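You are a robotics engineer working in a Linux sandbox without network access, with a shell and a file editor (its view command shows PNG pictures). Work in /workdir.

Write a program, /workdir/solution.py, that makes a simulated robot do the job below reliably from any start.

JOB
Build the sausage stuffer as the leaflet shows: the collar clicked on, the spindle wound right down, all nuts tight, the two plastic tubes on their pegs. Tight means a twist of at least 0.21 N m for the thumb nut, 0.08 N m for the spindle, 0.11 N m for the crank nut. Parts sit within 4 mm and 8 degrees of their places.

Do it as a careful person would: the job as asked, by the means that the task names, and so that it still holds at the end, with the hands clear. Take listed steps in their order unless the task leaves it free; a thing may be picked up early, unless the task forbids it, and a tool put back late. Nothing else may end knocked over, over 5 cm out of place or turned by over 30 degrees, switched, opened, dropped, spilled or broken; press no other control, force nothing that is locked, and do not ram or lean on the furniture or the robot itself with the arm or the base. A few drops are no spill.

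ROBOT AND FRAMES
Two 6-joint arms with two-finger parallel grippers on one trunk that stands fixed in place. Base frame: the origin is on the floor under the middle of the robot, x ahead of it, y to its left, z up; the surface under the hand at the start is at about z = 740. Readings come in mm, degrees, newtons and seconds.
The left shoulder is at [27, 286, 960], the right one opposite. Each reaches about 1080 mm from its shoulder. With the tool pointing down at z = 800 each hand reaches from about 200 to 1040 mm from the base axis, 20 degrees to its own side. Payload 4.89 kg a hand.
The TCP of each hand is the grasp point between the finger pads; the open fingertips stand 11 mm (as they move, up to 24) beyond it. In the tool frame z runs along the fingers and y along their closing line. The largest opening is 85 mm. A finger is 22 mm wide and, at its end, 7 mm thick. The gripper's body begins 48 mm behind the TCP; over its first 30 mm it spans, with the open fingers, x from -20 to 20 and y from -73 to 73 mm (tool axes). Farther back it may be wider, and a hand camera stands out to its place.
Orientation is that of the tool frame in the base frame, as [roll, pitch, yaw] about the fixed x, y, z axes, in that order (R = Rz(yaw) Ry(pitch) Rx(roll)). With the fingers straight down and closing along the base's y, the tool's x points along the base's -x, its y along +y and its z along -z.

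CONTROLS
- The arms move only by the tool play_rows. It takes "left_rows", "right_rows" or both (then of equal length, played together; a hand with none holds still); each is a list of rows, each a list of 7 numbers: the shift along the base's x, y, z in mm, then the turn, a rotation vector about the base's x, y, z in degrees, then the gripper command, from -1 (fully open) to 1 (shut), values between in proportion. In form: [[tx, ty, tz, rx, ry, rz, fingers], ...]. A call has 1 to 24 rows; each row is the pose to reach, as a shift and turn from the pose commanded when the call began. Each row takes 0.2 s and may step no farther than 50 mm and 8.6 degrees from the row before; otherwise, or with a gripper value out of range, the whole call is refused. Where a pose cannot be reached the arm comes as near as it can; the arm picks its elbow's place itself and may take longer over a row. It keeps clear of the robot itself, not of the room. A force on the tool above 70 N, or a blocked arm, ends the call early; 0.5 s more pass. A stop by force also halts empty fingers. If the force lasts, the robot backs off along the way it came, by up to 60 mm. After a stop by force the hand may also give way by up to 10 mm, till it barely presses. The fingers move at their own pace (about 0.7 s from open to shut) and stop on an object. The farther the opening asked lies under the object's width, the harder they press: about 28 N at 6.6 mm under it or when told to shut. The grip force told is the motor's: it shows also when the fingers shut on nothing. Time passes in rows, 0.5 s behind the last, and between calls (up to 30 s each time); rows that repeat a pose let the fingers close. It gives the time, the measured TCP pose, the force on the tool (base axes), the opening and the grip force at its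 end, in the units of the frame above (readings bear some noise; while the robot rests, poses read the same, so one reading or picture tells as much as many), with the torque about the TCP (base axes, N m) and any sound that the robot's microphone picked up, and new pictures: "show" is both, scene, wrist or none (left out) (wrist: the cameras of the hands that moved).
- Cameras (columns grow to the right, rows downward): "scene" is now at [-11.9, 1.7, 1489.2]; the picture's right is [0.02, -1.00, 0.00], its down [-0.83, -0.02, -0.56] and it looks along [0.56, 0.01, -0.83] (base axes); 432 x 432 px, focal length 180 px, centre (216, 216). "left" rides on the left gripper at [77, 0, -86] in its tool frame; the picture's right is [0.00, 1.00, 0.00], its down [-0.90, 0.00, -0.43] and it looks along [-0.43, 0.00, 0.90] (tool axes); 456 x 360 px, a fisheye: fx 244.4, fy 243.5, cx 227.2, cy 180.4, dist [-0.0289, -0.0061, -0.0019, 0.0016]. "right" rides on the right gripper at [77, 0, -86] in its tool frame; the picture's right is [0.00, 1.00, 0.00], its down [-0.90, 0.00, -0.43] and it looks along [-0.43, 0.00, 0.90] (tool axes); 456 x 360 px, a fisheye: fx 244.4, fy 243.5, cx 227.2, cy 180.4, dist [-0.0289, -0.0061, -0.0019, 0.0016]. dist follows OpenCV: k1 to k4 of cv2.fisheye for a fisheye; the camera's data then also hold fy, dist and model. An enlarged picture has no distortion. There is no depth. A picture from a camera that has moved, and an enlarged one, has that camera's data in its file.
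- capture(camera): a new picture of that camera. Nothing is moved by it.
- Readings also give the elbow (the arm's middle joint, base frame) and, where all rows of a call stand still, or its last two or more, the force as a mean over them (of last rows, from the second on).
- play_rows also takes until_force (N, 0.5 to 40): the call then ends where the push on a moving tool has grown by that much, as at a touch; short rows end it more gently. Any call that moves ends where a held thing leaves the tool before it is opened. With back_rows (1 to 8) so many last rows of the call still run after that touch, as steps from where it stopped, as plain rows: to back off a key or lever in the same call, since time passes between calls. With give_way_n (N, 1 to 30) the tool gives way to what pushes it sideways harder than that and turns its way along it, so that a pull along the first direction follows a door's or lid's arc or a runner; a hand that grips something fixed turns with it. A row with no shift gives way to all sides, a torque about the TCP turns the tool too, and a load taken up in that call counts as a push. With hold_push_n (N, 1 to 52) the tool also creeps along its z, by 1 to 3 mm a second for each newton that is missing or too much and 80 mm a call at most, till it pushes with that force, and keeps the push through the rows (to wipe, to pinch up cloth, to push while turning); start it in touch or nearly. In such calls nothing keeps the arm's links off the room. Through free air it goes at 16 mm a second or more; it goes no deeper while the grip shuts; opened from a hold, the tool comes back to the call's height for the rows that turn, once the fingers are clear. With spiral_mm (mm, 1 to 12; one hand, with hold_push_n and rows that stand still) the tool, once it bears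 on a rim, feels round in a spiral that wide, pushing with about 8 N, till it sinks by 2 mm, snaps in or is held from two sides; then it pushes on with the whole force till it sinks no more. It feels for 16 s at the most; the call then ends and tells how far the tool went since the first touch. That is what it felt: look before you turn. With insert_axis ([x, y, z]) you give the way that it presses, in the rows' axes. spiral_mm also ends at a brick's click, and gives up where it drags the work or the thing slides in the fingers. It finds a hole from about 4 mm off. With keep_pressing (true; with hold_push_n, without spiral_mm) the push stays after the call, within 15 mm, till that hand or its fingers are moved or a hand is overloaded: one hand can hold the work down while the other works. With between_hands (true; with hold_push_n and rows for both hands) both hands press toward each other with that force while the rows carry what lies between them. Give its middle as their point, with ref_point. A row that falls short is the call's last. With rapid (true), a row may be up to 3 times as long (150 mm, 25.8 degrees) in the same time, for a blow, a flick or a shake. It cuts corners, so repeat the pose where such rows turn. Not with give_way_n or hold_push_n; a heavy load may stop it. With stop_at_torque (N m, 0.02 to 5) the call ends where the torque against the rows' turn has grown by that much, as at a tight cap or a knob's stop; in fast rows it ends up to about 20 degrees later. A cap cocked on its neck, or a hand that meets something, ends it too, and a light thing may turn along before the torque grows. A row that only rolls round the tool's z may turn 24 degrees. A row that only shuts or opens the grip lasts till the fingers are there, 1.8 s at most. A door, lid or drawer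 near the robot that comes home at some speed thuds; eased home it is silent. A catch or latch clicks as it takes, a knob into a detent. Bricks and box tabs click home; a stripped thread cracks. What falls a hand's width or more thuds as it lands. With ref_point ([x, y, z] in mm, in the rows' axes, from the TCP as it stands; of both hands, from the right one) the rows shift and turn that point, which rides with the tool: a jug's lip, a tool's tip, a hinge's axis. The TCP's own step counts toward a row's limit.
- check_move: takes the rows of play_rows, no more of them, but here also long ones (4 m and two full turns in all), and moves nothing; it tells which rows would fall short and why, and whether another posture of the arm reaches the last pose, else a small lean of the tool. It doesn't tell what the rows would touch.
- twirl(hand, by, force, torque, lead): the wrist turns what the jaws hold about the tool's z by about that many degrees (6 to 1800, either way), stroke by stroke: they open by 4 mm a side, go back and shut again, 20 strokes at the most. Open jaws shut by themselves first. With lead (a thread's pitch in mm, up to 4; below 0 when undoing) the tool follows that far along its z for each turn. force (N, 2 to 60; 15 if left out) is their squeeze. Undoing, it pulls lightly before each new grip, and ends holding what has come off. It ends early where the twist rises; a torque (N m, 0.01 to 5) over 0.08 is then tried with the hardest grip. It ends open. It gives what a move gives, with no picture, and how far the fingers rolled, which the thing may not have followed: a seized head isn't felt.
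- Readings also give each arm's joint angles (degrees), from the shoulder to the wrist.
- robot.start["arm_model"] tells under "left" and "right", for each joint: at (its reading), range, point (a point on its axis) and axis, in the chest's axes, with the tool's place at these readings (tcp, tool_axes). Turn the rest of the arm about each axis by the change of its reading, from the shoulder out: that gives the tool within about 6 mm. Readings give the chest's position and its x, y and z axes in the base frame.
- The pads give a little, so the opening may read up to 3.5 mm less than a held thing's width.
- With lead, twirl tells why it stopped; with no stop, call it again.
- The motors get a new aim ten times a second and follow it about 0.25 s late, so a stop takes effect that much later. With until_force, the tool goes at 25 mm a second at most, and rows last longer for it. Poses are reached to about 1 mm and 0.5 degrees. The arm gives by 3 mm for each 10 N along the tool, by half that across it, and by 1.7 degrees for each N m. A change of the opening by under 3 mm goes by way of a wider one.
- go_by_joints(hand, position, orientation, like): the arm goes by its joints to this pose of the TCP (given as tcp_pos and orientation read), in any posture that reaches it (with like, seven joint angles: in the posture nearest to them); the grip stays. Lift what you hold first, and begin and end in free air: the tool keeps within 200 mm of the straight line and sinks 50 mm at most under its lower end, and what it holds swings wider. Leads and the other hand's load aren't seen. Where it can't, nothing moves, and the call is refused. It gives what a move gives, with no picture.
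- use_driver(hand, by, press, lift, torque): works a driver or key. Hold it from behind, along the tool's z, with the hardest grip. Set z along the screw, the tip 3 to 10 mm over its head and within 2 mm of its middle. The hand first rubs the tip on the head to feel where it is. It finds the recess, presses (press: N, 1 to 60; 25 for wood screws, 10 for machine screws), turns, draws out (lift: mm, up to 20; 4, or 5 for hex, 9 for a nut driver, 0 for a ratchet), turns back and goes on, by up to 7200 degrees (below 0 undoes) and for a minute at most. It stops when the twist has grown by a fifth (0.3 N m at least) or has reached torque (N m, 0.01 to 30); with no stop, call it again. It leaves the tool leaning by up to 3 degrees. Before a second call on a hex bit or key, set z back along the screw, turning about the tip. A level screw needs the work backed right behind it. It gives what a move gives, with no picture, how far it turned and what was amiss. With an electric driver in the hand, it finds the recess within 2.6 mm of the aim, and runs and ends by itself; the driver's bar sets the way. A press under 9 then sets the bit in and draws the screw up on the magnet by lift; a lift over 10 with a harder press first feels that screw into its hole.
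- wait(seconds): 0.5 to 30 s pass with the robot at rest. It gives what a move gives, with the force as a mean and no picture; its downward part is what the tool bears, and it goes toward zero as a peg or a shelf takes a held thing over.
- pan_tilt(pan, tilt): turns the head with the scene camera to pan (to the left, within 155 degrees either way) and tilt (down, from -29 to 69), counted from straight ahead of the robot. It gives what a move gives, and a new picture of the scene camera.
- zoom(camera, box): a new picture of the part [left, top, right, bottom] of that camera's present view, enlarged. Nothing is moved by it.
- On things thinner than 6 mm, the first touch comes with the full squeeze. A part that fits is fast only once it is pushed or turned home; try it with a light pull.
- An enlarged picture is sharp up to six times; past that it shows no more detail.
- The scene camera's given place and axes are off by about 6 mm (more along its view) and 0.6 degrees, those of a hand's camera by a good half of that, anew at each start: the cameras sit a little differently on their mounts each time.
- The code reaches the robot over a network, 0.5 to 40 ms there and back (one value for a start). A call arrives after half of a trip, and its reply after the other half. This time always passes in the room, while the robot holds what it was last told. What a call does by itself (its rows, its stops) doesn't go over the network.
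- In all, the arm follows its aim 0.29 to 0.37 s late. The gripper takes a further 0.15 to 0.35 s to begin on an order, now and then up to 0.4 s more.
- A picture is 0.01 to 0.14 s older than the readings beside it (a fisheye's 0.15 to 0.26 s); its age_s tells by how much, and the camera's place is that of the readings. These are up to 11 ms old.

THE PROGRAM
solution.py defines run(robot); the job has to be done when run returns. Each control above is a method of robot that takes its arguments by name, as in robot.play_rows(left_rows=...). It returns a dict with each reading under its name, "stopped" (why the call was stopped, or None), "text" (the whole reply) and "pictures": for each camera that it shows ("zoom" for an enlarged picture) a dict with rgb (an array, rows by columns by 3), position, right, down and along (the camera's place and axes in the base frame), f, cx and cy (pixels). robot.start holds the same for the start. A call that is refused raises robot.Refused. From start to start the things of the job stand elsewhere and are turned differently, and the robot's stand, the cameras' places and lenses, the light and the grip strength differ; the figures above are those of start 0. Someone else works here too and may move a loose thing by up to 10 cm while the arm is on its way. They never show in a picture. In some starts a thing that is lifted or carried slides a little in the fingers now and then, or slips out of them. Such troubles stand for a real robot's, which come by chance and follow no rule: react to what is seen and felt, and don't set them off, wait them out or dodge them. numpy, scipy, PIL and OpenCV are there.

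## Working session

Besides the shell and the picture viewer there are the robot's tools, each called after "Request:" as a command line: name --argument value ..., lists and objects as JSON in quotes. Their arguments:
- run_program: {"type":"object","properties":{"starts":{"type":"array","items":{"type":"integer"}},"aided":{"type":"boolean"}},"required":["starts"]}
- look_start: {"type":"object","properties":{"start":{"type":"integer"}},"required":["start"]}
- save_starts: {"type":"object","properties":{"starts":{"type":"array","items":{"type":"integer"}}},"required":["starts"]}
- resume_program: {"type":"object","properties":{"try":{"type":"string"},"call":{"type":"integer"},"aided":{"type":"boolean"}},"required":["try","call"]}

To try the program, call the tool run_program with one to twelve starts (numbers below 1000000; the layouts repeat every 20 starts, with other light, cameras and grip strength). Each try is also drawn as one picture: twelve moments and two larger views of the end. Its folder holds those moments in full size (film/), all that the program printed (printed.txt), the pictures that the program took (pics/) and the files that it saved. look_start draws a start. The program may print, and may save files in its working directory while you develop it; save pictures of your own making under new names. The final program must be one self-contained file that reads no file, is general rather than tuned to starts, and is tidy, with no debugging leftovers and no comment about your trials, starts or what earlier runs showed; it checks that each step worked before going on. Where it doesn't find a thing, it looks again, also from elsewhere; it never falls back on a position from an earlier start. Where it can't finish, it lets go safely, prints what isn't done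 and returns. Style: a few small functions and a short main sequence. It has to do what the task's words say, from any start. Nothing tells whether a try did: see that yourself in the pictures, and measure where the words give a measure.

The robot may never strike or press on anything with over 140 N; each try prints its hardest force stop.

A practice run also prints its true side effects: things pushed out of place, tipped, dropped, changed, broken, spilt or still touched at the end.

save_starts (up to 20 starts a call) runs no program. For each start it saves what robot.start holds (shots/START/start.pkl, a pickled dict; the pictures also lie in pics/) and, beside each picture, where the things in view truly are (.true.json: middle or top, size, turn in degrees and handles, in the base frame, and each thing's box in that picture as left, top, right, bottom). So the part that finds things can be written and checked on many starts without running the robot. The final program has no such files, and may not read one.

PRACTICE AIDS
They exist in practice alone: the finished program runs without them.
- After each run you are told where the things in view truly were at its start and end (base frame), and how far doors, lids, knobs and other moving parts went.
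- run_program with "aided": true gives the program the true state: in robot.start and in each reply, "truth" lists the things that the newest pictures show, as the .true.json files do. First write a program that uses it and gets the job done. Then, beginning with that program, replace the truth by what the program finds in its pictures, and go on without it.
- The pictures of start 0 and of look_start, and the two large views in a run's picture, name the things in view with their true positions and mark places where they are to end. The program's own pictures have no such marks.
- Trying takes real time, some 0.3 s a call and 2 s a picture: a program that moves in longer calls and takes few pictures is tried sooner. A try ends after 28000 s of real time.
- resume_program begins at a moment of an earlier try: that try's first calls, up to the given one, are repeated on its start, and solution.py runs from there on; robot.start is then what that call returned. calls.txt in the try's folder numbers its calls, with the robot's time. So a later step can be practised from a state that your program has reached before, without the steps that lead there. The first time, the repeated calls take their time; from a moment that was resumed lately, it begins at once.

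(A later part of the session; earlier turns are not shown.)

```bash
cd /workdir && cat src/e_robot.py
```

```text
# ---------------------------------------------------------------- room to move

def fingertip(opening):
    """How far the fingertips stand beyond the TCP."""
    return np.sqrt(57 ** 2 - (opening / 2 - 5) ** 2) - 32.5


ACROSS = turn("xyz", 90, 0, 90)
WRIST = (block("black", 40, 84, 0, 0, -100, -48, spacing=4), rod("black", (38, -150), (38, -100), spacing=5),
         block("black", 24, 28, -43, 0, -122, -83, spacing=4))
HOUSING = Model(block("black", 60, 28, 65, 0, -112, -80, spacing=4))


@functools.cache
def gripper(opening):
    inner, tip = opening / 2, fingertip(opening)
    pad = [(inner, tip), (inner + 7, tip), (inner + 7, tip - 38), (inner, tip - 38)]
    back = [(inner + 6, tip - 6), (inner + 13.5, tip - 9), (inner + 13.5, tip - 38), (inner + 6, tip - 38)]
    links = [(inner, tip - 38), (inner + 18, tip - 36), (inner + 30, tip - 45), (max(inner + 30, 62), -64),
             (68, -92), (12, -92), (12, -48)]
    return Model(*WRIST, *(Solid("black", np.multiply(outline, (side, 1)), span=(-half, half), at=ACROSS, spacing=fine)
                           for outline, half, fine in ((pad, 11, 2), (back, 7.5, 3), (links, 19.5, 4))
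                           for side in SIDES))


class Terrain:
    """The height of the things on the table, in cells of 1 mm."""
    CORNER, SIZE = np.array([100, -900]), (1100, 1700)

    def __init__(self, shapes, table):
        self.heights, self.grown = np.zeros(self.SIZE, np.uint16), {}
        self.table = table
        for model, pose in shapes:
            points = apply(pose, model.skin)
            np.maximum.at(self.heights, self.cells(points), (10 * (points[:, 2] - table)).clip(0).astype(np.uint16))

    def cells(self, points):
        return tuple(np.rint(points[:, :2] - self.CORNER).astype(int).clip(0, np.subtract(self.SIZE, 1)).T)

    def room(self, points, margin):
        """How far the points could sink, with everything grown sideways by the margin."""
        if margin not in self.grown:
            kernel = cv2.getStructuringElement(cv2.MORPH_ELLIPSE if 2 < margin < 10 else cv2.MORPH_RECT,
                                               (2 * margin + 1,) * 2)
            self.grown[margin] = cv2.dilate(self.heights, kernel)
        return (points[:, 2] - self.table - self.grown[margin][self.cells(points)] / 10).min()


class Arm:
    """The joints of one arm."""
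    SPARE = (10, 10, -1, 3, 10, 10, 6)
    BALL = 60 * unit(np.array([way for way in itertools.product((-1, 0, 1), repeat=3) if any(way)], float))

    def __init__(self, start, name):
        chain, chest = start["arm_model"][name], pose_of(start["chest position"], np.transpose(start["chest axes"]))
        self.rest, self.limits = np.array(chain["at"]), np.array(chain["range"])
        self.points, self.axes = apply(chest, chain["point"]), np.array(chain["axis"]) @ chest[:3, :3].T
        self.tool = chest @ pose_of(chain["tcp"], np.transpose(chain["tool_axes"]))
        self.shoulder = self.points[0]

    def forward(self, joints):
        """The tool's pose, and a point and the axis of each joint."""
        carried, points, axes = np.eye(4), [], []
        for point, axis, change in zip(self.points, self.axes, joints - self.rest):
            points.append(apply(carried, point))
            axes.append(carried[:3, :3] @ axis)
            turned = cv2.Rodrigues(axis * np.radians(change))[0]
            carried = carried @ pose_of(point - turned @ point, turned)
        return carried @ self.tool, np.array(points), np.array(axes)

    def inverse(self, pose):
        """The joint angles for a pose, or None if it is not comfortably within reach."""
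        joints = self.rest.copy()
        for _ in range(25):
            tool, points, axes = self.forward(joints)
            error = step_to(tool, pose)
            if norm(error) < 0.2:
                joints[6] = (joints[6] + 180) % 360 - 180
                spare = np.minimum(joints - self.limits[:, 0], self.limits[:, 1] - joints)
                return joints if (spare >= self.SPARE).all() and 25 < joints[5] < 155 else None
            jacobian = np.hstack([np.radians(np.cross(axes, tool[:3, 3] - points)), axes]).T
            step = np.linalg.lstsq(jacobian, error, rcond=None)[0]
            joints += step * min(1, 25 / np.abs(step[:6]).max())
        return None

    def skin(self, joints):
        """Points round the forearm and the wrist."""
        tool, points, _ = self.forward(joints)
        points = np.vstack([points[3:6], apply(tool, (0, 0, -230))])
        middles = np.vstack([np.linspace(a, b, int(norm(b - a) / 40) + 2) for a, b in zip(points, points[1:])])
        return (middles[:, None] + self.BALL).reshape(-1, 3)


# ---------------------------------------------------------------- a hand

class Trouble(Exception):
    """Something did not go as planned."""


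def between(start, end, pace=45.0, swing=8.0):
    """Poses that lead straight from one pose to another, in steps of at most `pace` mm and `swing` degrees."""
    step = step_to(start, end)
    count = int(max(norm(step[:3]) / pace, norm(step[3:]) / swing)) + 1
    return [nudged(start, step * k / count) for k in range(1, count + 1)]


class Hand:
    """One arm with its gripper and its camera."""
    SIGHT = turn("y", -10)

    def __init__(self, robot, name):
        self.robot, self.name, self.side = robot, name, 1 if name == "left" else -1
        self.arm, self.lens = Arm(robot.start, name), robot.start["pictures"][name]
        self.read(robot.start)
        self.mount, self.error = inv(self.pose) @ camera_pose(self.lens), np.zeros(7)
        self.asked, self.white = self.opening, None
        self.load = self.grip = self.held = None
        self.snapped = False

    def read(self, reply):
        position, orientation, self.opening, self.force, self.joints = (
            np.array(reply[f"{self.name}_{key}"])[()]
            for key in ("tcp_pos", "orientation", "opening", "wrist_force", "joint angles"))
        self.pose = shift(*position) @ turn("xyz", *orientation)
        self.stopped, self.force = reply["stopped"], reply.get(f"{self.name}_mean force", self.force)
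        if "heard" in reply["text"] and "snap" in reply["text"]:
            self.snapped = True

    def rows(self, origin, poses):
        command = float(np.clip(1 - self.asked / 42.5, -1, 1))
        steps = np.array([step_to(origin, pose) for pose in poses])
        for before, step in zip(steps, steps[1:]):
            step[3:] = min(step[3:], step[3:] - 360 * unit(step[3:]), key=lambda turned: norm(turned - before[3:]))
        return {f"{self.name}_rows": [[*step.tolist(), command] for step in steps]}

    def reaches(self, poses):
        """Whether the robot itself agrees that the arm can go through the poses."""
        some = poses[::-(len(poses) // 24 + 1)][::-1]
        try:
            return "fall short" not in self.robot.check_move(**self.rows(self.pose, some))["text"]
        except self.robot.Refused:
            return False

    def play(self, poses, **options):
        """Goes through the poses, and tells whether it got to the last."""
        origin = self.pose
        for first in range(0, len(poses), 24):
            batch = poses[first:first + 24]
            self.read(self.robot.play_rows(**self.rows(origin, batch), **options))
            if self.load and abs(self.opening - self.held) > min(5, 0.6 * self.held):
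                self.load.last_seen, self.load = self.pose @ self.load.in_hand, None
                raise Trouble("it has slipped out of the fingers")
            if self.stopped:
                return False
            if "hold_push_n" not in options and norm(step_to(self.pose, batch[-1])) > 8:
                raise Trouble(f"the {self.name} hand fell short of its aim")
            origin = batch[-1]
        return True

    def move(self, goal, pace=45.0, **options):
        return self.play(between(self.pose, goal, pace), **options)

    def slide(self, way, pace, **options):
        return self.move(shift(*way) @ self.pose, pace, **options)

    def press(self, way, force, rows=6, **options):
        self.play([self.pose] * rows, hold_push_n=force, insert_axis=unit(way).tolist(), **options)

    def roll(self, joint, **options):
        """Turns the tool about its own axis until the last joint reads so."""
        change = joint - self.joints[6]
        steps = np.linspace(0, change, int(abs(change) / 20) + 2)[1:]
        return self.play([self.pose @ turn("z", a) for a in steps], **options)

    def twirl(self, **options):
        """Turns what the fingers hold, stroke by stroke. Returns how far, and whether it has become tight."""
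        reply = self.robot.twirl(hand=self.name, **options)
        self.read(reply)
        self.asked = self.opening
        return float(reply["fingers rolled"]), "rose to the torque" in (self.stopped or "")

    def settle(self, goal, point=np.zeros(3), axis=None):
        """Corrects the pose until a point of the tool lies on the line through its goal along the axis."""
        axis = goal[:3, 2] if axis is None else axis
        for attempt in range(6):
            miss = apply(goal, point) - apply(self.pose, point)
            askew = norm(step_to(self.pose, goal)[3:]) > 0.45 + 0.1 * attempt
            if not askew and norm(np.cross(miss, axis)) < 0.4 + 0.05 * attempt and abs(miss @ axis) < 2:
                return
            self.follow(between(self.pose, goal if askew else shift(*miss) @ self.pose, 8))

    def follow(self, poses):
        if not self.play(poses):
            raise Trouble(f"the {self.name} hand was stopped: {self.stopped}")

    def fingers(self, opening):
        self.asked = opening
        self.play([self.pose] * 2)

    def skin(self, pose):
        """Points on the gripper and on what it holds."""
        skins = [gripper(round(self.opening)).skin, HOUSING.skin]
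        if self.load:
            skins.append(apply(self.load.in_hand, self.load.model.skin))
        return apply(pose, np.vstack(skins)[::5])

    def route(self, goal, terrain, *then):
        """Poses that lead up, across and down to the goal, clear of the terrain; None if there are none.

        The arm must also be able to go on through the poses `then`.
        """
        for height in min(self.pose[2, 3], goal[2, 3]) + np.arange(0, 400, 20):
            ends = [shift(z=max(height - pose[2, 3], 0)) @ pose for pose in (self.pose, goal)]
            if min(terrain.room(self.skin(pose), 20) for pose in ends) < 12:
                continue
            first, last = (self.arm.inverse(pose) for pose in ends)
            if last is None:
                return None
            first = self.joints if first is None else first
            postures = np.linspace(first, last, int(np.abs(last - first).max() / 1.5) + 2)
            across = [self.arm.forward(joints)[0] for joints in postures]
            if all(terrain.room(np.vstack([self.skin(pose), self.arm.skin(joints)]), 20) > 11
                   for pose, joints in zip(across[::2], postures[::2])):
                route = [*between(self.pose, ends[0]), *thinned(across), *between(ends[1], goal)]
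                return [*route, goal, goal] if self.reaches([*route, *then]) else None
        return None

    def travel(self, goal, terrain):
        route = self.route(goal, terrain)
        if route is None:
            raise Trouble(f"the {self.name} hand finds no way")
        self.follow(route)

    def vantage(self, point, distance, bearing, tilt):
        """The pose from which the camera sees the point past the fingers, looking along the bearing."""
        axes = turn("z", bearing) @ turn("y", -tilt) @ DOWN @ inv(self.SIGHT)
        return shift(*point) @ axes @ shift(*(-self.mount[:3, 3] - distance * self.SIGHT[:3, 2]))

    def view(self, point, radius):
        """An enlarged picture of what lies within the radius of the point."""
        lens, local = self.lens, apply(inv(self.pose @ self.mount), point)
        off_axis = np.radians(angle(local, UP))
        bent = off_axis * np.polyval([*lens["dist"][::-1], 1], off_axis ** 2)
        size = np.array(lens["rgb"].shape[1::-1])
        half = np.clip(lens["f"] * np.arctan(radius / norm(local)), size[0] / 12, size[1] / 2)
        middle = np.clip([lens["cx"], lens["cy"]] + lens["f"] * bent * unit(local[:2]), half, size - half)
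        picture = self.robot.zoom(camera=self.name, box=[*(middle - half), *(middle + half)])["pictures"]["zoom"]
        screens = [(gripper(round(self.opening)), self.pose)]
        if self.load:
            screens.append((self.load.model, self.pose @ self.load.in_hand))
        return View({**picture, "position": apply(self.pose, self.mount[:3, 3])}, self.error, screens)


def thinned(poses):
    """As few of the poses as keep each step within what a row may take."""
    kept = poses[:1]
    for pose, following in zip(poses[1:], poses[2:]):
        if len(between(kept[-1], following)) > 1:
            kept.append(pose)
    return kept + poses[-1:]
```

```bash
cd /workdir && cat src/i_work.py
```

```text
# ---------------------------------------------------------------- taking and putting

TOUCH = 4.0
ATTEMPTS = 14
HELD = np.array([2, 0.5, 0.8, 0.7, 3, 2])
IN_BARREL = (PISTON, SEAL, PLATE, COLLAR)
SQUARE = Model(SPINDLE.solids[1])


class Crowded(Trouble):
    """Other things leave no room for the fingers."""


def entered(part, pose, places):
    """The place, if any, on whose way in the part already is."""
    for place in sorted(places, key=lambda place: angle(place.pose[:3, 0], pose[:3, 0])):
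        aside, tilt = place.misfit(pose)
        if place.final and aside < 6 and tilt < 15 and -5 < place.height(pose) < place.entry - 2:
            return place
    return None


def locate(bench, part):
    """Measures the part from near by, and searches for it if it is not where it was. Returns the views."""
    last_seen = part.last_seen = part.last_seen if part.pose is None else part.pose
    seat = min(seats(bench, part), key=lambda place: angle(place.pose[:3, 0], last_seen[:3, 0]))
    inside = [seat.above(height) for height in np.unique([0, 4, 8, seat.drop])]
    likely, farthest = ([], np.inf) if part.pose is None else ([part.pose], seat.entry)
    if seat.misfit(last_seen)[0] < 30 and -5 < seat.height(last_seen) < farthest:
        likely = inside + likely
    for guesses in filter(None, itertools.chain([likely], bench.search(part, last_seen), [inside])):
        part.pose, middle = guesses[0], apply(guesses[0], part.model.middle)
        sunk = part.model in IN_BARREL and seat.misfit(part.pose)[0] < 30
        hand = bench.use(bench.side_of(middle, part.side))
        hand.asked = max(hand.asked, 40)
        views = bench.look_around(hand, middle, part.model.radius + 18, *((18, (-60, 60)) if sunk else (32,)))
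        if views and bench.measure(hand, part, views, guesses):
            return views
    part.pose = None
    raise Trouble("it is nowhere to be seen")


def in_view(thing, view, others):
    return len(visible_contour(thing.model, thing.pose, view, others)[0]) > 30


def approach(bench, part, places):
    """Brings a hand to just short of the best grip on the part. Returns the hand, the grip and the tool's goal."""
    side, whole, part.pose = bench.side_of(part.pose[:3, 3], part.side), bench.terrain(), squared(part)
    for hand in map(bench.use, (side, -side)):
        for (tool, grip), _ in approaches(hand, bench.terrain(part), part, places):
            skin = gripper(round(grip.opening)).skin
            back = next((back for back in range(35, 200, 10) if whole.room(apply(tool @ shift(z=-back), skin), 5) > 8), 35)
            hand.asked = grip.opening
            if route := hand.route(tool @ shift(z=-back), whole, tool, shift(z=40) @ tool):
                hand.follow(route)
                part.pose = tool @ inv(grip.pose)
                return hand, grip, back
    raise Crowded("there is no room to grip it")


def take(bench, part, views, places):
    """Grips the part so that it can be brought to one of the places. Returns the hand that holds it."""
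    hand, grip, back = approach(bench, part, places)
    view = hand.view(apply(part.pose, part.model.middle), part.model.radius + 15)
    others = bench.shapes(part)
    if in_view(part, view, others) and fit(part.model, part.pose, [view], others, HELD / 10, (1,))[1] < SEEN:
        raise Trouble("it has been moved")
    part.pose, _ = fit(part.model, part.pose, [*views, view], others, reaches=(1.5, 0.8, 0.4))
    goal, grip.cost = part.pose @ grip.pose, grip.cost + 2
    before = goal @ shift(z=-back)
    way = [*between(hand.pose, before), *between(before, goal, 5), *between(goal, goal @ shift(z=grip.grope), 1)]
    if not hand.play(way, until_force=TOUCH) and norm(step_to(hand.pose, goal)[:3]) > 3.5:
        raise Trouble("the fingers met something on the way to it")
    hand.fingers(grip.holding)
    if abs(hand.opening - grip.width) > min(4.5, 0.6 * grip.width):
        raise Trouble("the fingers missed it")
    offset = step_to(hand.pose, goal)[:3] @ hand.pose[:3, :3]
    part.in_hand, part.pose, grip.cost = shift(offset[0], 0, offset[2]) @ inv(grip.pose), None, grip.cost - 2
    hand.load, hand.grip, hand.held, hand.snapped, part.tries = part, grip, hand.opening, False, 0
    return hand


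def held_pose(hand):
    return hand.pose @ hand.load.in_hand


def check_load(bench, hand):
    """Measures how the part sits in the fingers."""
    part, pose = hand.load, held_pose(hand)
    view = hand.view(apply(pose, part.model.middle), part.model.radius + 12)
    view.screens.pop()
    options = dict(slack=HELD, axes=hand.pose[:3, :3], reaches=(2, 1, 0.6, 0.3))
    fits = [fit(part.model, pose, [view], bench.shapes(), **options)]
    if fits[0][1] < 0.45:
        for x, z, lean in itertools.product((-4, 0, 4), (-2, 3, 8), (-10, 0, 10)):
            slid = hand.pose @ shift(x, 0, z) @ turn("y", lean) @ part.in_hand
            fits.append(fit(part.model, slid, [view], bench.shapes(), **options))
    pose, support = max(fits, key=lambda found: found[1] + 0.08 * (found is fits[0]))
    if support > SEEN:
        part.in_hand = inv(hand.pose) @ pose


def check_host(bench, hand):
    """Measures where the thing stands that is to guide the part in the hand."""
    host = hand.load.host
    view = hand.view(apply(host.pose, host.model.middle), host.model.radius + 10)
    if not in_view(host, view, bench.shapes(host)):
        return
    pose, support = fit(host.model, host.pose, [view], bench.shapes(host), ON_TABLE * (1, 1, 1, 1, 1, 0.01))
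    if support < 0.6 * SEEN or norm((pose - host.pose)[:3, 3]) > 4:
        bench.follow_base(hand)
        raise Trouble("the base has been moved")
    if host.model is PISTON:
        host.pose = pose


def hover(bench, hand, places):
    """Lifts the part and brings it to just short of the best of the places, which it returns."""
    part, terrain = hand.load, bench.terrain()
    if terrain.room(hand.skin(hand.pose), 5) < 15:
        hand.follow(between(hand.pose, shift(z=30) @ hand.pose, 10))
    for (tool, place), _ in destinations(hand, terrain, hand.grip, part.in_hand, with_slack(part, places)):
        if route := hand.route(place.above(place.entry + 18) @ inv(part.in_hand), terrain, tool):
            break
    else:
        raise Trouble("there is no room to put it down")
    hand.follow(route)
    if place.final:
        check_host(bench, hand)
        place.pose = min((seat.pose for seat in seats(bench, part)), key=lambda pose: norm(step_to(pose, place.pose)))
    check_load(bench, hand)
    hand.settle(place.above(place.entry + 5) @ inv(part.in_hand), part.in_hand[:3, 3], place.out)
    return place


def feed(hand, place):
    """Feeds the part in, slowly at both ends of the way, and feels for the way where it bears on a rim."""
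    def left(mark):
        return place.height(held_pose(hand)) - mark

    end = place.drop if place.final and place.drop else -2.5
    for mark, pace in ((place.entry - 4, 1.5), (place.drop + 5, 5), (end, 1.5)):
        for _ in range(3):
            if left(max(mark, end)) < 1 or hand.slide(-left(max(mark, end)) * place.out, pace, until_force=TOUCH):
                break
            if left(place.drop) < 3.5 or not place.final:
                return
            hand.press(-place.out, 9, 2, spiral_mm=4)
        else:
            hand.slide(-left(place.entry + 10) * place.out, 10)
            raise Trouble("it does not go in")


def let_go(hand, place):
    part = hand.load
    part.pose, hand.load = place.pose, None
    hand.fingers(hand.grip.parting)


def withdraw(hand, way=35):
    hand.slide(-way * hand.pose[:3, 2], 12)


def click(hand):
    """Pushes the collar home. Tells whether it has snapped on or, unheard, lifts the piston at a light pull."""
    hand.slide(-12 * UP, 1.2, until_force=TOUCH)
    if hand.snapped:
        return True
    hand.slide(7 * UP, 3)
    hand.fingers(hand.asked)
    weight = -hand.force[2]
    hand.slide(-12 * UP, 1.2, until_force=2 * TOUCH)
    return hand.snapped or weight > 1.3


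def screw(hand, place):
    """Starts the thread and winds the part down until it is tight."""
    part = hand.load
    hand.roll(-165, hold_push_n=3)
    hand.roll(160, hold_push_n=3, stop_at_torque=0.05)
    height = place.height(held_pose(hand))
    let_go(hand, place)
    for _ in range(8):
        upright = turn("z", heading(hand.pose[:, 0]) + 180) @ DOWN
        hand.settle(shift(*apply(place.above(height), hand.grip.pose[:3, 3])) @ upright)
        rolled, tight = hand.twirl(by=360 if part.pitch > 4 else 900, force=15, lead=min(part.pitch, 4),
                                   torque=part.torque)
        height = max(height - part.pitch * rolled / 360, 0)
        if tight:
            return True
    return False


def put(bench, hand, places):
    """Brings the part in the hand to one of the places and makes it fast there."""
    part = hand.load
    part.tries += 1
    place = entered(part, held_pose(hand), places) or hover(bench, hand, places)
    feed(hand, place)
    if place.final and not place.drop:
        hand.press(-place.out, 10)
    if place.final and part.pitch:
        part.fast = screw(hand, place)
    else:
        part.fast = place.final and (part.model is not COLLAR or click(hand))
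        let_go(hand, place)
    withdraw(hand)


def is_seated(bench, part, views):
    seat = seats(bench, part)[0]
    aside, tilt = seat.misfit(part.pose)
    if part.model is SPINDLE:
        part.pose = best_turn(SQUARE, part.pose, views, bench.shapes(), range(0, 90, 2))
    return aside < 3.5 and tilt < 6 + part.sag and abs(seat.height(part.pose) - 1) < 3


def recover(bench):
    """Frees the empty hands after a step has gone wrong."""
    for hand in bench.hands.values():
        if not hand.load:
            with contextlib.suppress(Trouble):
                hand.fingers(min(hand.opening + 7, 85))
                if bench.terrain().room(hand.skin(hand.pose), 8) < 20:
                    withdraw(hand)


def set_aside(bench, part):
    views, places = locate(bench, part), sidings(bench, part)
    put(bench, take(bench, part, views, places), places)


def make_room(bench, part):
    """Sets aside the nearest loose neighbour that can be gripped."""
    for other in neighbours(bench, part):
        with contextlib.suppress(Crowded):
            return set_aside(bench, other)
    raise Trouble("there is no room to grip it")


def advance(bench, part):
    """Takes the part one move nearer to its place, unless it is seen to sit there already."""
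    if not bench.holder():
        wanted = part
        try:
            for wanted in in_the_way(bench, part):
                set_aside(bench, wanted)
            wanted, views = part, locate(bench, part)
            part.placed = is_seated(bench, part, views) and part.fast
            if part.placed:
                return
            take(bench, part, views, seats(bench, part) + sidings(bench, part))
        except Crowded:
            make_room(bench, wanted)
            return
    load = bench.holder().load
    put(bench, bench.holder(), (seats(bench, part) if load is part and part.tries < 2 else []) + sidings(bench, load))


def install(bench, part):
    """Takes a part to its place, by way of a better spot if need be. Tells whether it sits there."""
    for _ in range(ATTEMPTS):
        try:
            advance(bench, part)
        except Trouble as trouble:
            print(f"Trouble with the {part.name}: {trouble}.")
            recover(bench)
        if part.placed:
            return True
    return False


def prepare(bench):
    for hand in bench.hands.values():
        bench.park(hand)
    bench.overlook()
    for side in SIDES:
        bench.calibrate(bench.use(side))
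        bench.survey(bench.use(side))
    bench.unseen.pose = None


def assemble(bench):
    """Installs the parts in their order, and looks again at those that a later one had to pull straight."""
    if all(install(bench, part) for part in bench.parts):
        for part in filter(lambda part: part.sag, bench.parts):
            part.sag, part.placed = 0, False
            part.placed = is_seated(bench, part, locate(bench, part))


def finish(bench):
    """Puts down what is still held and takes the hands clear."""
    for _ in range(3):
        try:
            if hand := bench.holder():
                put(bench, hand, sidings(bench, hand.load))
            for hand in bench.hands.values():
                bench.park(hand)
            return
        except Trouble:
            recover(bench)


def run(robot):
    bench = Bench(robot)
    try:
        prepare(bench)
        assemble(bench)
    except (Trouble, robot.Refused) as trouble:
        print(f"Had to stop: {trouble}.")
    finish(bench)
    if missing := [part.name for part in bench.parts if not part.placed]:
        print("Not done:", ", ".join(missing))
```

```bash
cd /workdir && cat src/f_things.py src/g_bench.py
```

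```text
# ---------------------------------------------------------------- the parts, their grips and their places

ROUND = range(0, 360, 15)
UPRIGHT = np.eye(4)
BOTH = (0, 180)


@dataclasses.dataclass(eq=False)
class Grip:
    """The tool's pose on a part, the opening that it comes with and the part's width there."""
    pose: np.ndarray
    opening: float
    width: float
    cost: float
    firm: bool      # whether it will do for putting the part in
    grope: float    # how much farther a shallow grip goes, unless the fingertips meet the ground

    @property
    def holding(self):
        return max(self.width - 9, 0)

    @property
    def parting(self):
        return min(self.width + 7, 85)


def grips(width, point, depths, leans=(0,), spins=(0,), flips=(0,), cost=0.0, firm=True, about=UPRIGHT, aside=0.0):
    """Grips whose fingertips reach so deep beyond a point of the part, leaned about the line on which they close."""
    axes = [about @ turn("z", spin) @ shift(*point) @ turn("y", lean) @ turn("z", flip) @ DOWN
            for lean in leans for spin in spins for flip in flips]
    return [Grip(pose @ shift(aside, 0, depth - fingertip(width)), min(width + gap, 85), width,
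                 cost + more + 1.5 * rank, firm, np.clip(5 - depth, 0, 4))
            for rank, depth in enumerate(depths) for pose in axes for gap, more in ((14, 0), (7, 1.5))]


def leaned(width, point, most=105, cost=6.0, firm=False, **options):
    """Second-best grips, down to one with a corner of the pads, for a part that has fallen or is hard to get at."""
    holds = ((0, 5), (7, 4), (-7, 4), (9, 2), (-9, 2), (10.5, -0.5), (-10.5, -0.5))
    return [grip for aside, depth in holds for grip in
            grips(width, point, [depth], range(-most, most + 1, 15), cost=cost + 5 - depth, firm=firm, aside=aside,
                  **options)]


def tipped(*degrees, axis="y"):
    return [turn(axis, degree) for degree in degrees]


@dataclasses.dataclass(eq=False)
class Thing:
    name: str
    model: Model
    pose: np.ndarray = None


@dataclasses.dataclass(eq=False)
class Part(Thing):
    side: int = 1                   # the board on which to look first, and the hand that puts it in
    home: np.ndarray = None         # its holder on that board
    rests: list = (UPRIGHT,)        # the ways in which it may lie, the best first
    topples: list = ()              # ways in which it can be let go to fall upright
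    turns: tuple = ROUND            # turns about its z that leave it the same
    grips: list = ()
    host: Thing = None              # the thing that guides it
    seat: np.ndarray = None         # its place, from the host's axis and the table; it goes in along its -z
    entry: float = 0.0              # how far from its place it first meets the others
    drop: float = 0.0               # how far above its place the fingers let it go, or its thread begins
    pitch: float = 0.0
    torque: float = 0.0
    sag: float = 0.0                # how far it may tilt until the next part holds it
    in_hand: np.ndarray = None
    last_seen: np.ndarray = None
    tries: int = 0                  # how often it has been offered to its place since it was gripped
    fast: bool = False              # whether it has clicked or become tight
    placed: bool = False


def leaflet_parts(base):
    """The parts in the order of the leaflet."""
    def plastic_tube(name, model, width, side):
        return Part(name, model, side=-1, rests=tipped(0, -98), host=base, seat=shift(-68, 73 * side, DECK),
                    entry=15.5, grips=grips(width, (0, 0, 84.7), [26]) + leaned(width, (0, 0, 54), firm=True))

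    barrel = Part("barrel", BARREL, rests=tipped(0, 90), turns=(0,), host=base, seat=shift(z=DECK), entry=16.5,
                  grips=grips(3.5, (0, 44, 84.7), [28], spins=ROUND, flips=BOTH))
    piston = Part("piston", PISTON, home=shift(112.7, 74.4, 8), rests=tipped(0, -111), host=barrel,
                  seat=shift(z=20), entry=81, grips=grips(15.7, (0, 0, 91.6), [26]) + leaned(15.7, (0, 0, 58)))
    bridge = Part("bridge", BRIDGE, side=-1, rests=tipped(0, 90, 180), turns=BOTH, host=base, seat=shift(z=141.2),
                  topples=tipped(40, -40) + tipped(60, -60, axis="x"), entry=30,
                  grips=[grip for y in range(-60, 61, 20) for grip in
                         grips(29.8, (y, 0, 11.7), (9.5, 7, 5), spins=[90], cost=abs(y) / 15)]
                  + grips(26.8, (0, 0, 18.8), [6], spins=range(0, 180, 30), cost=6)
                  + leaned(29.8, (65, 0, 5.85), 180, spins=(90, 270), cost=9)
                  + grips(11.7, (0, 0, 0), [4], flips=BOTH, cost=9, firm=False, about=shift(0, 30, 5.85) @ ACROSS))
    spindle = Part("spindle", SPINDLE, side=-1, rests=tipped(0, -83), host=bridge, seat=shift(z=113.6),
                   entry=46.6, drop=46.6, pitch=12, torque=0.2,
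                   grips=grips(29.3, (0, 0, 75), [12]) + leaned(29.3, (0, 0, 68), 135))
    return [
        barrel,
        Part("steel tube", STEEL_TUBE, home=shift(-47.5, -106, 26) @ SPOUTWARD, rests=tipped(-95, 0),
             host=barrel, seat=shift(-49.5, 0, 34) @ SPOUTWARD, entry=22,
             grips=grips(20, (0, 0, 50), [6.5], [90], flips=BOTH) + leaned(20, (0, 0, 55), 120, flips=BOTH)),
        Part("fork", FORK, home=shift(21, -85.7, 8), rests=tipped(90, 0), turns=BOTH, host=base,
             seat=shift(-57.65, 0, DECK), entry=20,
             grips=grips(58.8, (0, 0, 57.6), [12]) + leaned(58.8, (0, 0, 44), 120, firm=True)),
        piston,
        Part("seal", SEAL, host=barrel, seat=shift(z=27.4), entry=73.5, drop=72,
             grips=grips(8.5, (0, 37.4, 7.8), [5], flips=BOTH) + leaned(8.5, (0, 37.4, 4), 30, flips=BOTH)),
        Part("seal plate", PLATE, rests=tipped(0, 180), topples=tipped(45, 60, 70), host=piston, seat=shift(z=37),
             entry=74.5, drop=18.5, grips=grips(27.7, (0, 0, 17.8), [9]) + leaned(27.7, (0, 0, 14), 30)
             + leaned(77.2, (0, 0, 1.35), 180, cost=9)),
        Part("collar", COLLAR, rests=tipped(0, -90), topples=tipped(30), host=piston, seat=shift(z=55), entry=56.5,
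             drop=5, grips=grips(26.6, (0, 0, 13.6), (8, 6)) + leaned(26.6, (0, 0, 6.8))),
        *(Part("spacer", SPACER, side=-1, home=shift(125.3, 76.7 + 27.5 * side, 8), rests=tipped(-90, 0),
               host=base, seat=shift(0, ROD_Y * side, DECK), entry=155.3,
               grips=grips(15.8, (0, 0, 124.7), [28]) + leaned(15.8, (0, 0, 85), firm=True)
               + leaned(15.8, (0, 0, 62), cost=8, firm=True)) for side in SIDES),
        bridge,
        *(Part("washer", WASHER, side=-1, home=shift(-19.5, 76.7 + 27.5 * side, 16), host=base,
               seat=shift(0, ROD_Y * side, 153), entry=18.5, drop=3.5,
               grips=grips(21, (0, 0, 2.9), (4.9, 1.4)) + leaned(21, (0, 0, 1.5), 30)) for side in SIDES),
        *(Part("thumb nut", THUMB_NUT, side=-1, rests=tipped(0, -35, -90, 180), host=base,
               seat=shift(0, ROD_Y * side, 155.9), entry=15.5, drop=7, pitch=1, torque=0.32,
               grips=grips(29.4, (0, 0, 14.6), (9, 7)) + leaned(29.4, (0, 0, 9.6), 180)) for side in SIDES),
        spindle,
        Part("crank", CRANK, side=-1, rests=tipped(0, 90, -90, axis="x") + tipped(-154), turns=(0,), host=spindle,
             topples=tipped(-40) + tipped(30, -30, axis="x"), seat=shift(z=188.6) @ turn("z", -90), entry=11.6, sag=7,
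             grips=grips(26.6, (0, 0, 11.5), (9, 7), flips=BOTH) + grips(24, (25, 0, 11.5), (9, 7), flips=BOTH, cost=2)
             + leaned(24, (25, 0, 6), 180, flips=BOTH)
             + grips(17.8, (0, 0, 34), [12], spins=range(0, 360, 30), cost=6, firm=False, about=shift(60.2))
             + leaned(17.8, (0, 0, 34), spins=(90, 270), cost=9, about=shift(60.2))),
        Part("crank nut", CRANK_NUT, side=-1, rests=tipped(0, -90, 180), topples=tipped(30), host=spindle,
             seat=shift(z=200.1), entry=11.2, drop=7, pitch=1, torque=0.17,
             grips=grips(25.9, (0, 0, 15.8), (12, 9)) + leaned(25.9, (0, 0, 8), 180)),
        plastic_tube("white tube", WHITE_TUBE, 14.8, 1),
        plastic_tube("black tube", BLACK_TUBE, 10.1, -1)]


SEARCH_ORDER = (BARREL, PISTON, SEAL, PLATE, STEEL_TUBE, FORK, COLLAR, BRIDGE, CRANK, SPACER, BLACK_TUBE, THUMB_NUT,
                CRANK_NUT, WASHER, WHITE_TUBE, SPINDLE)


# ---------------------------------------------------------------- what stands where

TABLE = 740.0
FLAT = np.array([3, 3, 0, 0, 0, 10])
ON_TABLE = np.array([30, 30, 0.01, 0.01, 0.01, 30])
CLUTTER = Model(block("white", 700, 1300, 0, 0, 135, 140, spacing=12))
BODY, SPOUT = (Model(solid) for solid in BARREL.solids)
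SEEN = 0.3


def spun(rest, angles=ROUND):
    return [turn("z", a) @ rest for a in angles]


def overturned(rest):
    return rest[2, 2] < -0.6


def best_place(model, attitudes, middle, reach, levels, clues, grain, slack):
    candidates = scan(model, attitudes, middle[:2] - reach, middle[:2] + reach, levels, clues, grain)
    return max((climb(model, pose, clues, slack) for pose in candidates), key=lambda found: found[0])


def whiteness(views):
    return np.percentile(np.vstack([view.rgb[::4, ::4].reshape(-1, 3) for view in views]), 80, axis=0)


class Bench:
    """The hands and all that is known of the table."""

    def __init__(self, robot):
        self.robot, self.table = robot, TABLE
        self.hands = {1: Hand(robot, "left"), -1: Hand(robot, "right")}
        self.base, self.leaflet = Thing("base", BASE), Thing("leaflet", LEAFLET)
        self.boards = {1: Thing("left board", LEFT_BOARD), -1: Thing("right board", RIGHT_BOARD)}
        self.unseen = Thing("what has not been seen yet", CLUTTER, shift(600, 0, TABLE))
        self.parts = leaflet_parts(self.base)

    def shapes(self, *without):
        things = [self.base, self.leaflet, *self.boards.values(), *self.parts]
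        return [(thing.model, thing.pose) for thing in things if thing.pose is not None and thing not in without]

    def terrain(self, *without):
        unseen = [] if self.unseen.pose is None else [(self.unseen.model, self.unseen.pose)]
        return Terrain(self.shapes(*without) + unseen, self.table)

    def park(self, hand):
        goal = shift(400, 520 * hand.side, self.table + 350) @ DOWN
        if norm(step_to(hand.pose, goal)) > 10:
            hand.travel(goal, self.terrain())

    def use(self, side):
        self.park(self.hands[-side])
        return self.hands[side]

    def side_of(self, point, usual):
        """The side of the hand that works at a point: near the base, the usual one."""
        return 1 if point[1] - self.base.pose[1, 3] + 110 * usual > 0 else -1

    def holder(self):
        return next((hand for hand in self.hands.values() if hand.load), None)

    def look(self, hand, point, radius, distance, bearing, tilt):
        """A view of the point from about this distance, bearing and tilt; None if the arm cannot get there."""
        terrain, natural = self.terrain(), heading(point - hand.arm.shoulder)
        offset = (bearing - natural + 180) % 360 - 180
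        for share, farther, lean in itertools.product((1, 0.75, 0.5, 0.25, 0), (0, 50, -50, 100), (0, 10, -10, 20)):
            pose = hand.vantage(point, distance + farther, natural + share * offset, tilt + lean)
            if terrain.room(hand.skin(pose), 20) > 12 and hand.arm.inverse(pose) is not None:
                if route := hand.route(pose, terrain):
                    hand.follow(route)
                    return hand.view(point, radius)
        return None

    def looks(self, hand, point, radius, stands):
        return [view for stand in stands if (view := self.look(hand, point, radius, *stand))]

    def look_around(self, hand, point, radius, tilt, asides=(-45, 45)):
        """Views of what lies within the radius of the point, from as many of several sides as are within reach."""
        natural = heading(point - hand.arm.shoulder)
        return self.looks(hand, point, radius, [(185 + radius, natural + aside, tilt) for aside in
                                                sorted(asides, reverse=bool(hand.joints[6] < 0))])

    def clues(self, hand, views, *without):
        grounds = [(thing.model, thing.pose) for thing in (self.base, *self.boards.values()) if thing.pose is not None]
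        shapes = self.shapes(self.base, *self.boards.values(), *without) + [(Model(*BASE.solids[1:]), self.base.pose)]
        return [Clues(view, hand.white, grounds, shapes) for view in views]

    def overlook(self):
        """Finds the base and the leaflet with the head camera."""
        def zoom(point, half):
            middle = View(self.robot.capture(camera="scene")["pictures"]["scene"]).project(point)
            return View(self.robot.zoom(camera="scene", box=[*(middle - half), *(middle + half)])["pictures"]["zoom"])

        middle = np.array([600, -50, self.table])
        wide = zoom(middle, 125)
        clues = [Clues(wide, whiteness([wide]))]
        _, pose = best_place(BASE, spun(UPRIGHT, range(0, 360, 10)), middle, (280, 400), [self.table], clues, 8, FLAT)
        close = [Clues(zoom(apply(pose, BASE.middle), 50), whiteness([wide]))]
        _, self.base.pose = max((climb(BASE, pose @ turn("z", a), close, FLAT) for a in (0, 90, 180, 270)),
                                key=lambda found: found[0])
        clues[0].explain(self.shapes())
        _, self.leaflet.pose = best_place(LEAFLET, spun(UPRIGHT, range(-12, 13, 3)), self.base.pose[:3, 3] + (300, 0, 0),
                                          (150, 250), [self.table], clues, 6, FLAT)

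    def calibrate(self, hand):
        """Measures the hand camera's error, the base and the leaflet in views from all round."""
        middle, rough = self.base.pose[:3, 3] + 40 * UP, self.base.pose
        stands = np.array([(400, 50, 25), (300, 0, 40), (380, -30, 10), (330, -70, 38), (400, -130, 20)])
        views = self.looks(hand, middle, 135, stands * (1, hand.side, 1))
        hand.white = whiteness(views)
        clues = [Clues(view, hand.white) for view in views[::2]]
        _, pose = best_place(BASE, [shift(*-rough[:3, 3]) @ rough @ turn("z", a) for a in (0, 180)], middle, 30,
                             [self.table], clues, 3, FLAT)
        self.base.pose, hand.error = calibrate(BASE, pose, views)
        self.table = self.base.pose[2, 3]
        self.leaflet.pose, _ = fit(LEAFLET, shift(*(self.base.pose - rough)[:3, 3]) @ self.leaflet.pose, views,
                                   self.shapes(self.leaflet), ON_TABLE, (15, 8, 5, 3))

    def survey(self, hand):
        """Finds the board on this hand's side and the parts on and round it."""
        board, middle = self.boards[hand.side], self.base.pose[:3, 3] + (-10, 285 * hand.side, 10)
        views = self.looks(hand, middle, 310, [(520, bearing * hand.side, 28) for bearing in (-45, 30, 105)])
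        _, pose = best_place(board.model, spun(UPRIGHT, range(-12, 13, 3)), middle, 120, [self.table],
                             [Clues(view, hand.white, (), self.shapes()) for view in views], 5, FLAT)
        board.pose, _ = fit(board.model, pose, views, self.shapes(), ON_TABLE, (5, 3, 1.5, 0.8))
        clues = self.clues(hand, views)
        for part in sorted(self.parts, key=lambda part: SEARCH_ORDER.index(part.model)):
            if part.side == hand.side:
                home = None if part.home is None else board.pose @ part.home
                rests = [rest for rest in part.rests if not overturned(rest)]
                self.find(part, rests, views, clues, board.pose[:3, 3] + (40, 0, 0), (280, 330), home)
                for clue in clues:
                    clue.explain([(part.model, part.pose)])

    def find(self, part, rests, views, clues, middle, reach, home=None):
        """Looks for a part in its holder, and else anywhere within reach of the middle, in one of the rests."""
        model, score = BODY if part.model is BARREL else part.model, -np.inf
        if home is not None:
            score, pose = climb(model, home, clues, np.array([1, 1, 1, 2, 2, 2]))
        for rest in rests if score < 0.15 else ():
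            if score < 1.9:
                same = abs(rest[2, 2]) > 0.999 and (model is BODY or part.turns is ROUND)
                span = 180 if abs(rest[2, 2]) > 0.999 and 180 in part.turns else 360
                attitudes = spun(rest, [0] if same else np.arange(0, span, min(15, 550 / model.radius)))
                found = best_place(model, attitudes, middle, reach, self.table + np.array([0, 8, 16]), clues,
                                   3 if same else 5, np.array([3, 3, 3, 10, 10, 10]))
                score, pose = found if found[0] > score else (score, pose)
        part.pose, _ = fit(model, pose, views, self.shapes(part), reaches=(2, 1.2, 0.8))
        if model is BODY:
            part.pose = best_turn(SPOUT, part.pose, views, [*self.shapes(part), (BODY, part.pose)], range(0, 360, 4))

    def search(self, part, last_seen):
        """Finds one likely place for a lost part after another: near where it was, then all over the table."""
        regions = [(last_seen, 130), (self.boards[part.side].pose, 300), (self.base.pose, 200),
                   (self.boards[-part.side].pose, 300)]
        for pose, reach in regions:
            part.pose, middle = None, np.r_[pose[:2, 3], self.table + 10]
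            hand = self.use(self.side_of(middle, part.side))
            if views := self.look_around(hand, middle, reach + 20, 28, (-70, 0, 70)):
                self.find(part, part.rests, views, self.clues(hand, views), middle, reach)
                yield [part.pose]

    def measure(self, hand, part, views, guesses):
        """Fits the part to close views, starting from some guesses at its pose. Tells whether it is there."""
        others, clues = self.shapes(part), self.clues(hand, views, part)
        fits = [fit(part.model, pose, views, others) for pose in guesses]
        if max(support for _, support in fits) < 0.5:
            fits.append(fit(part.model, climb(part.model, guesses[0], clues)[1], views, others))
        pose, support = max(fits, key=lambda found: found[1])
        if len(guesses) == 1 and abs(pose[2, 2]) > 0.9 and overturned(part.rests[-1]):
            pivot = shift(z=part.model.skin[:, 2].mean())
            turned_over = fit(part.model, pose @ pivot @ turn("y", 180) @ inv(pivot), views, others)
            pose, support = max([(pose, support), turned_over], key=lambda found: found[1] + 0.02 * found[0][2, 2])
        among_others = norm((pose - self.base.pose)[:2, 3]) < 110
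        if (support > SEEN and coloured(part.model, pose, views, others, hand.white)
                and (among_others or rate(part.model, pose[None], clues)[0] > 0.2)):
            part.pose = pose
            return True
        return False

    def follow_base(self, hand):
        """Finds the base anew, with all that has been built on it."""
        before, built = self.base.pose, [part for part in self.parts if part.placed]
        views = self.look_around(hand, before[:3, 3], 260, 28, (-70, 0, 70))
        clues = [Clues(view, hand.white) for view in views]
        _, pose = best_place(BASE, spun(shift(*-before[:3, 3]) @ before, range(-60, 61, 6)), before[:3, 3], 130,
                             [self.table], clues, 5, FLAT)
        shapes = [(part.model, pose @ inv(before) @ part.pose) for part in built]
        self.base.pose, _ = fit(BASE, pose, views, shapes, ON_TABLE)
        for part in built:
            part.pose = self.base.pose @ inv(before) @ part.pose
```

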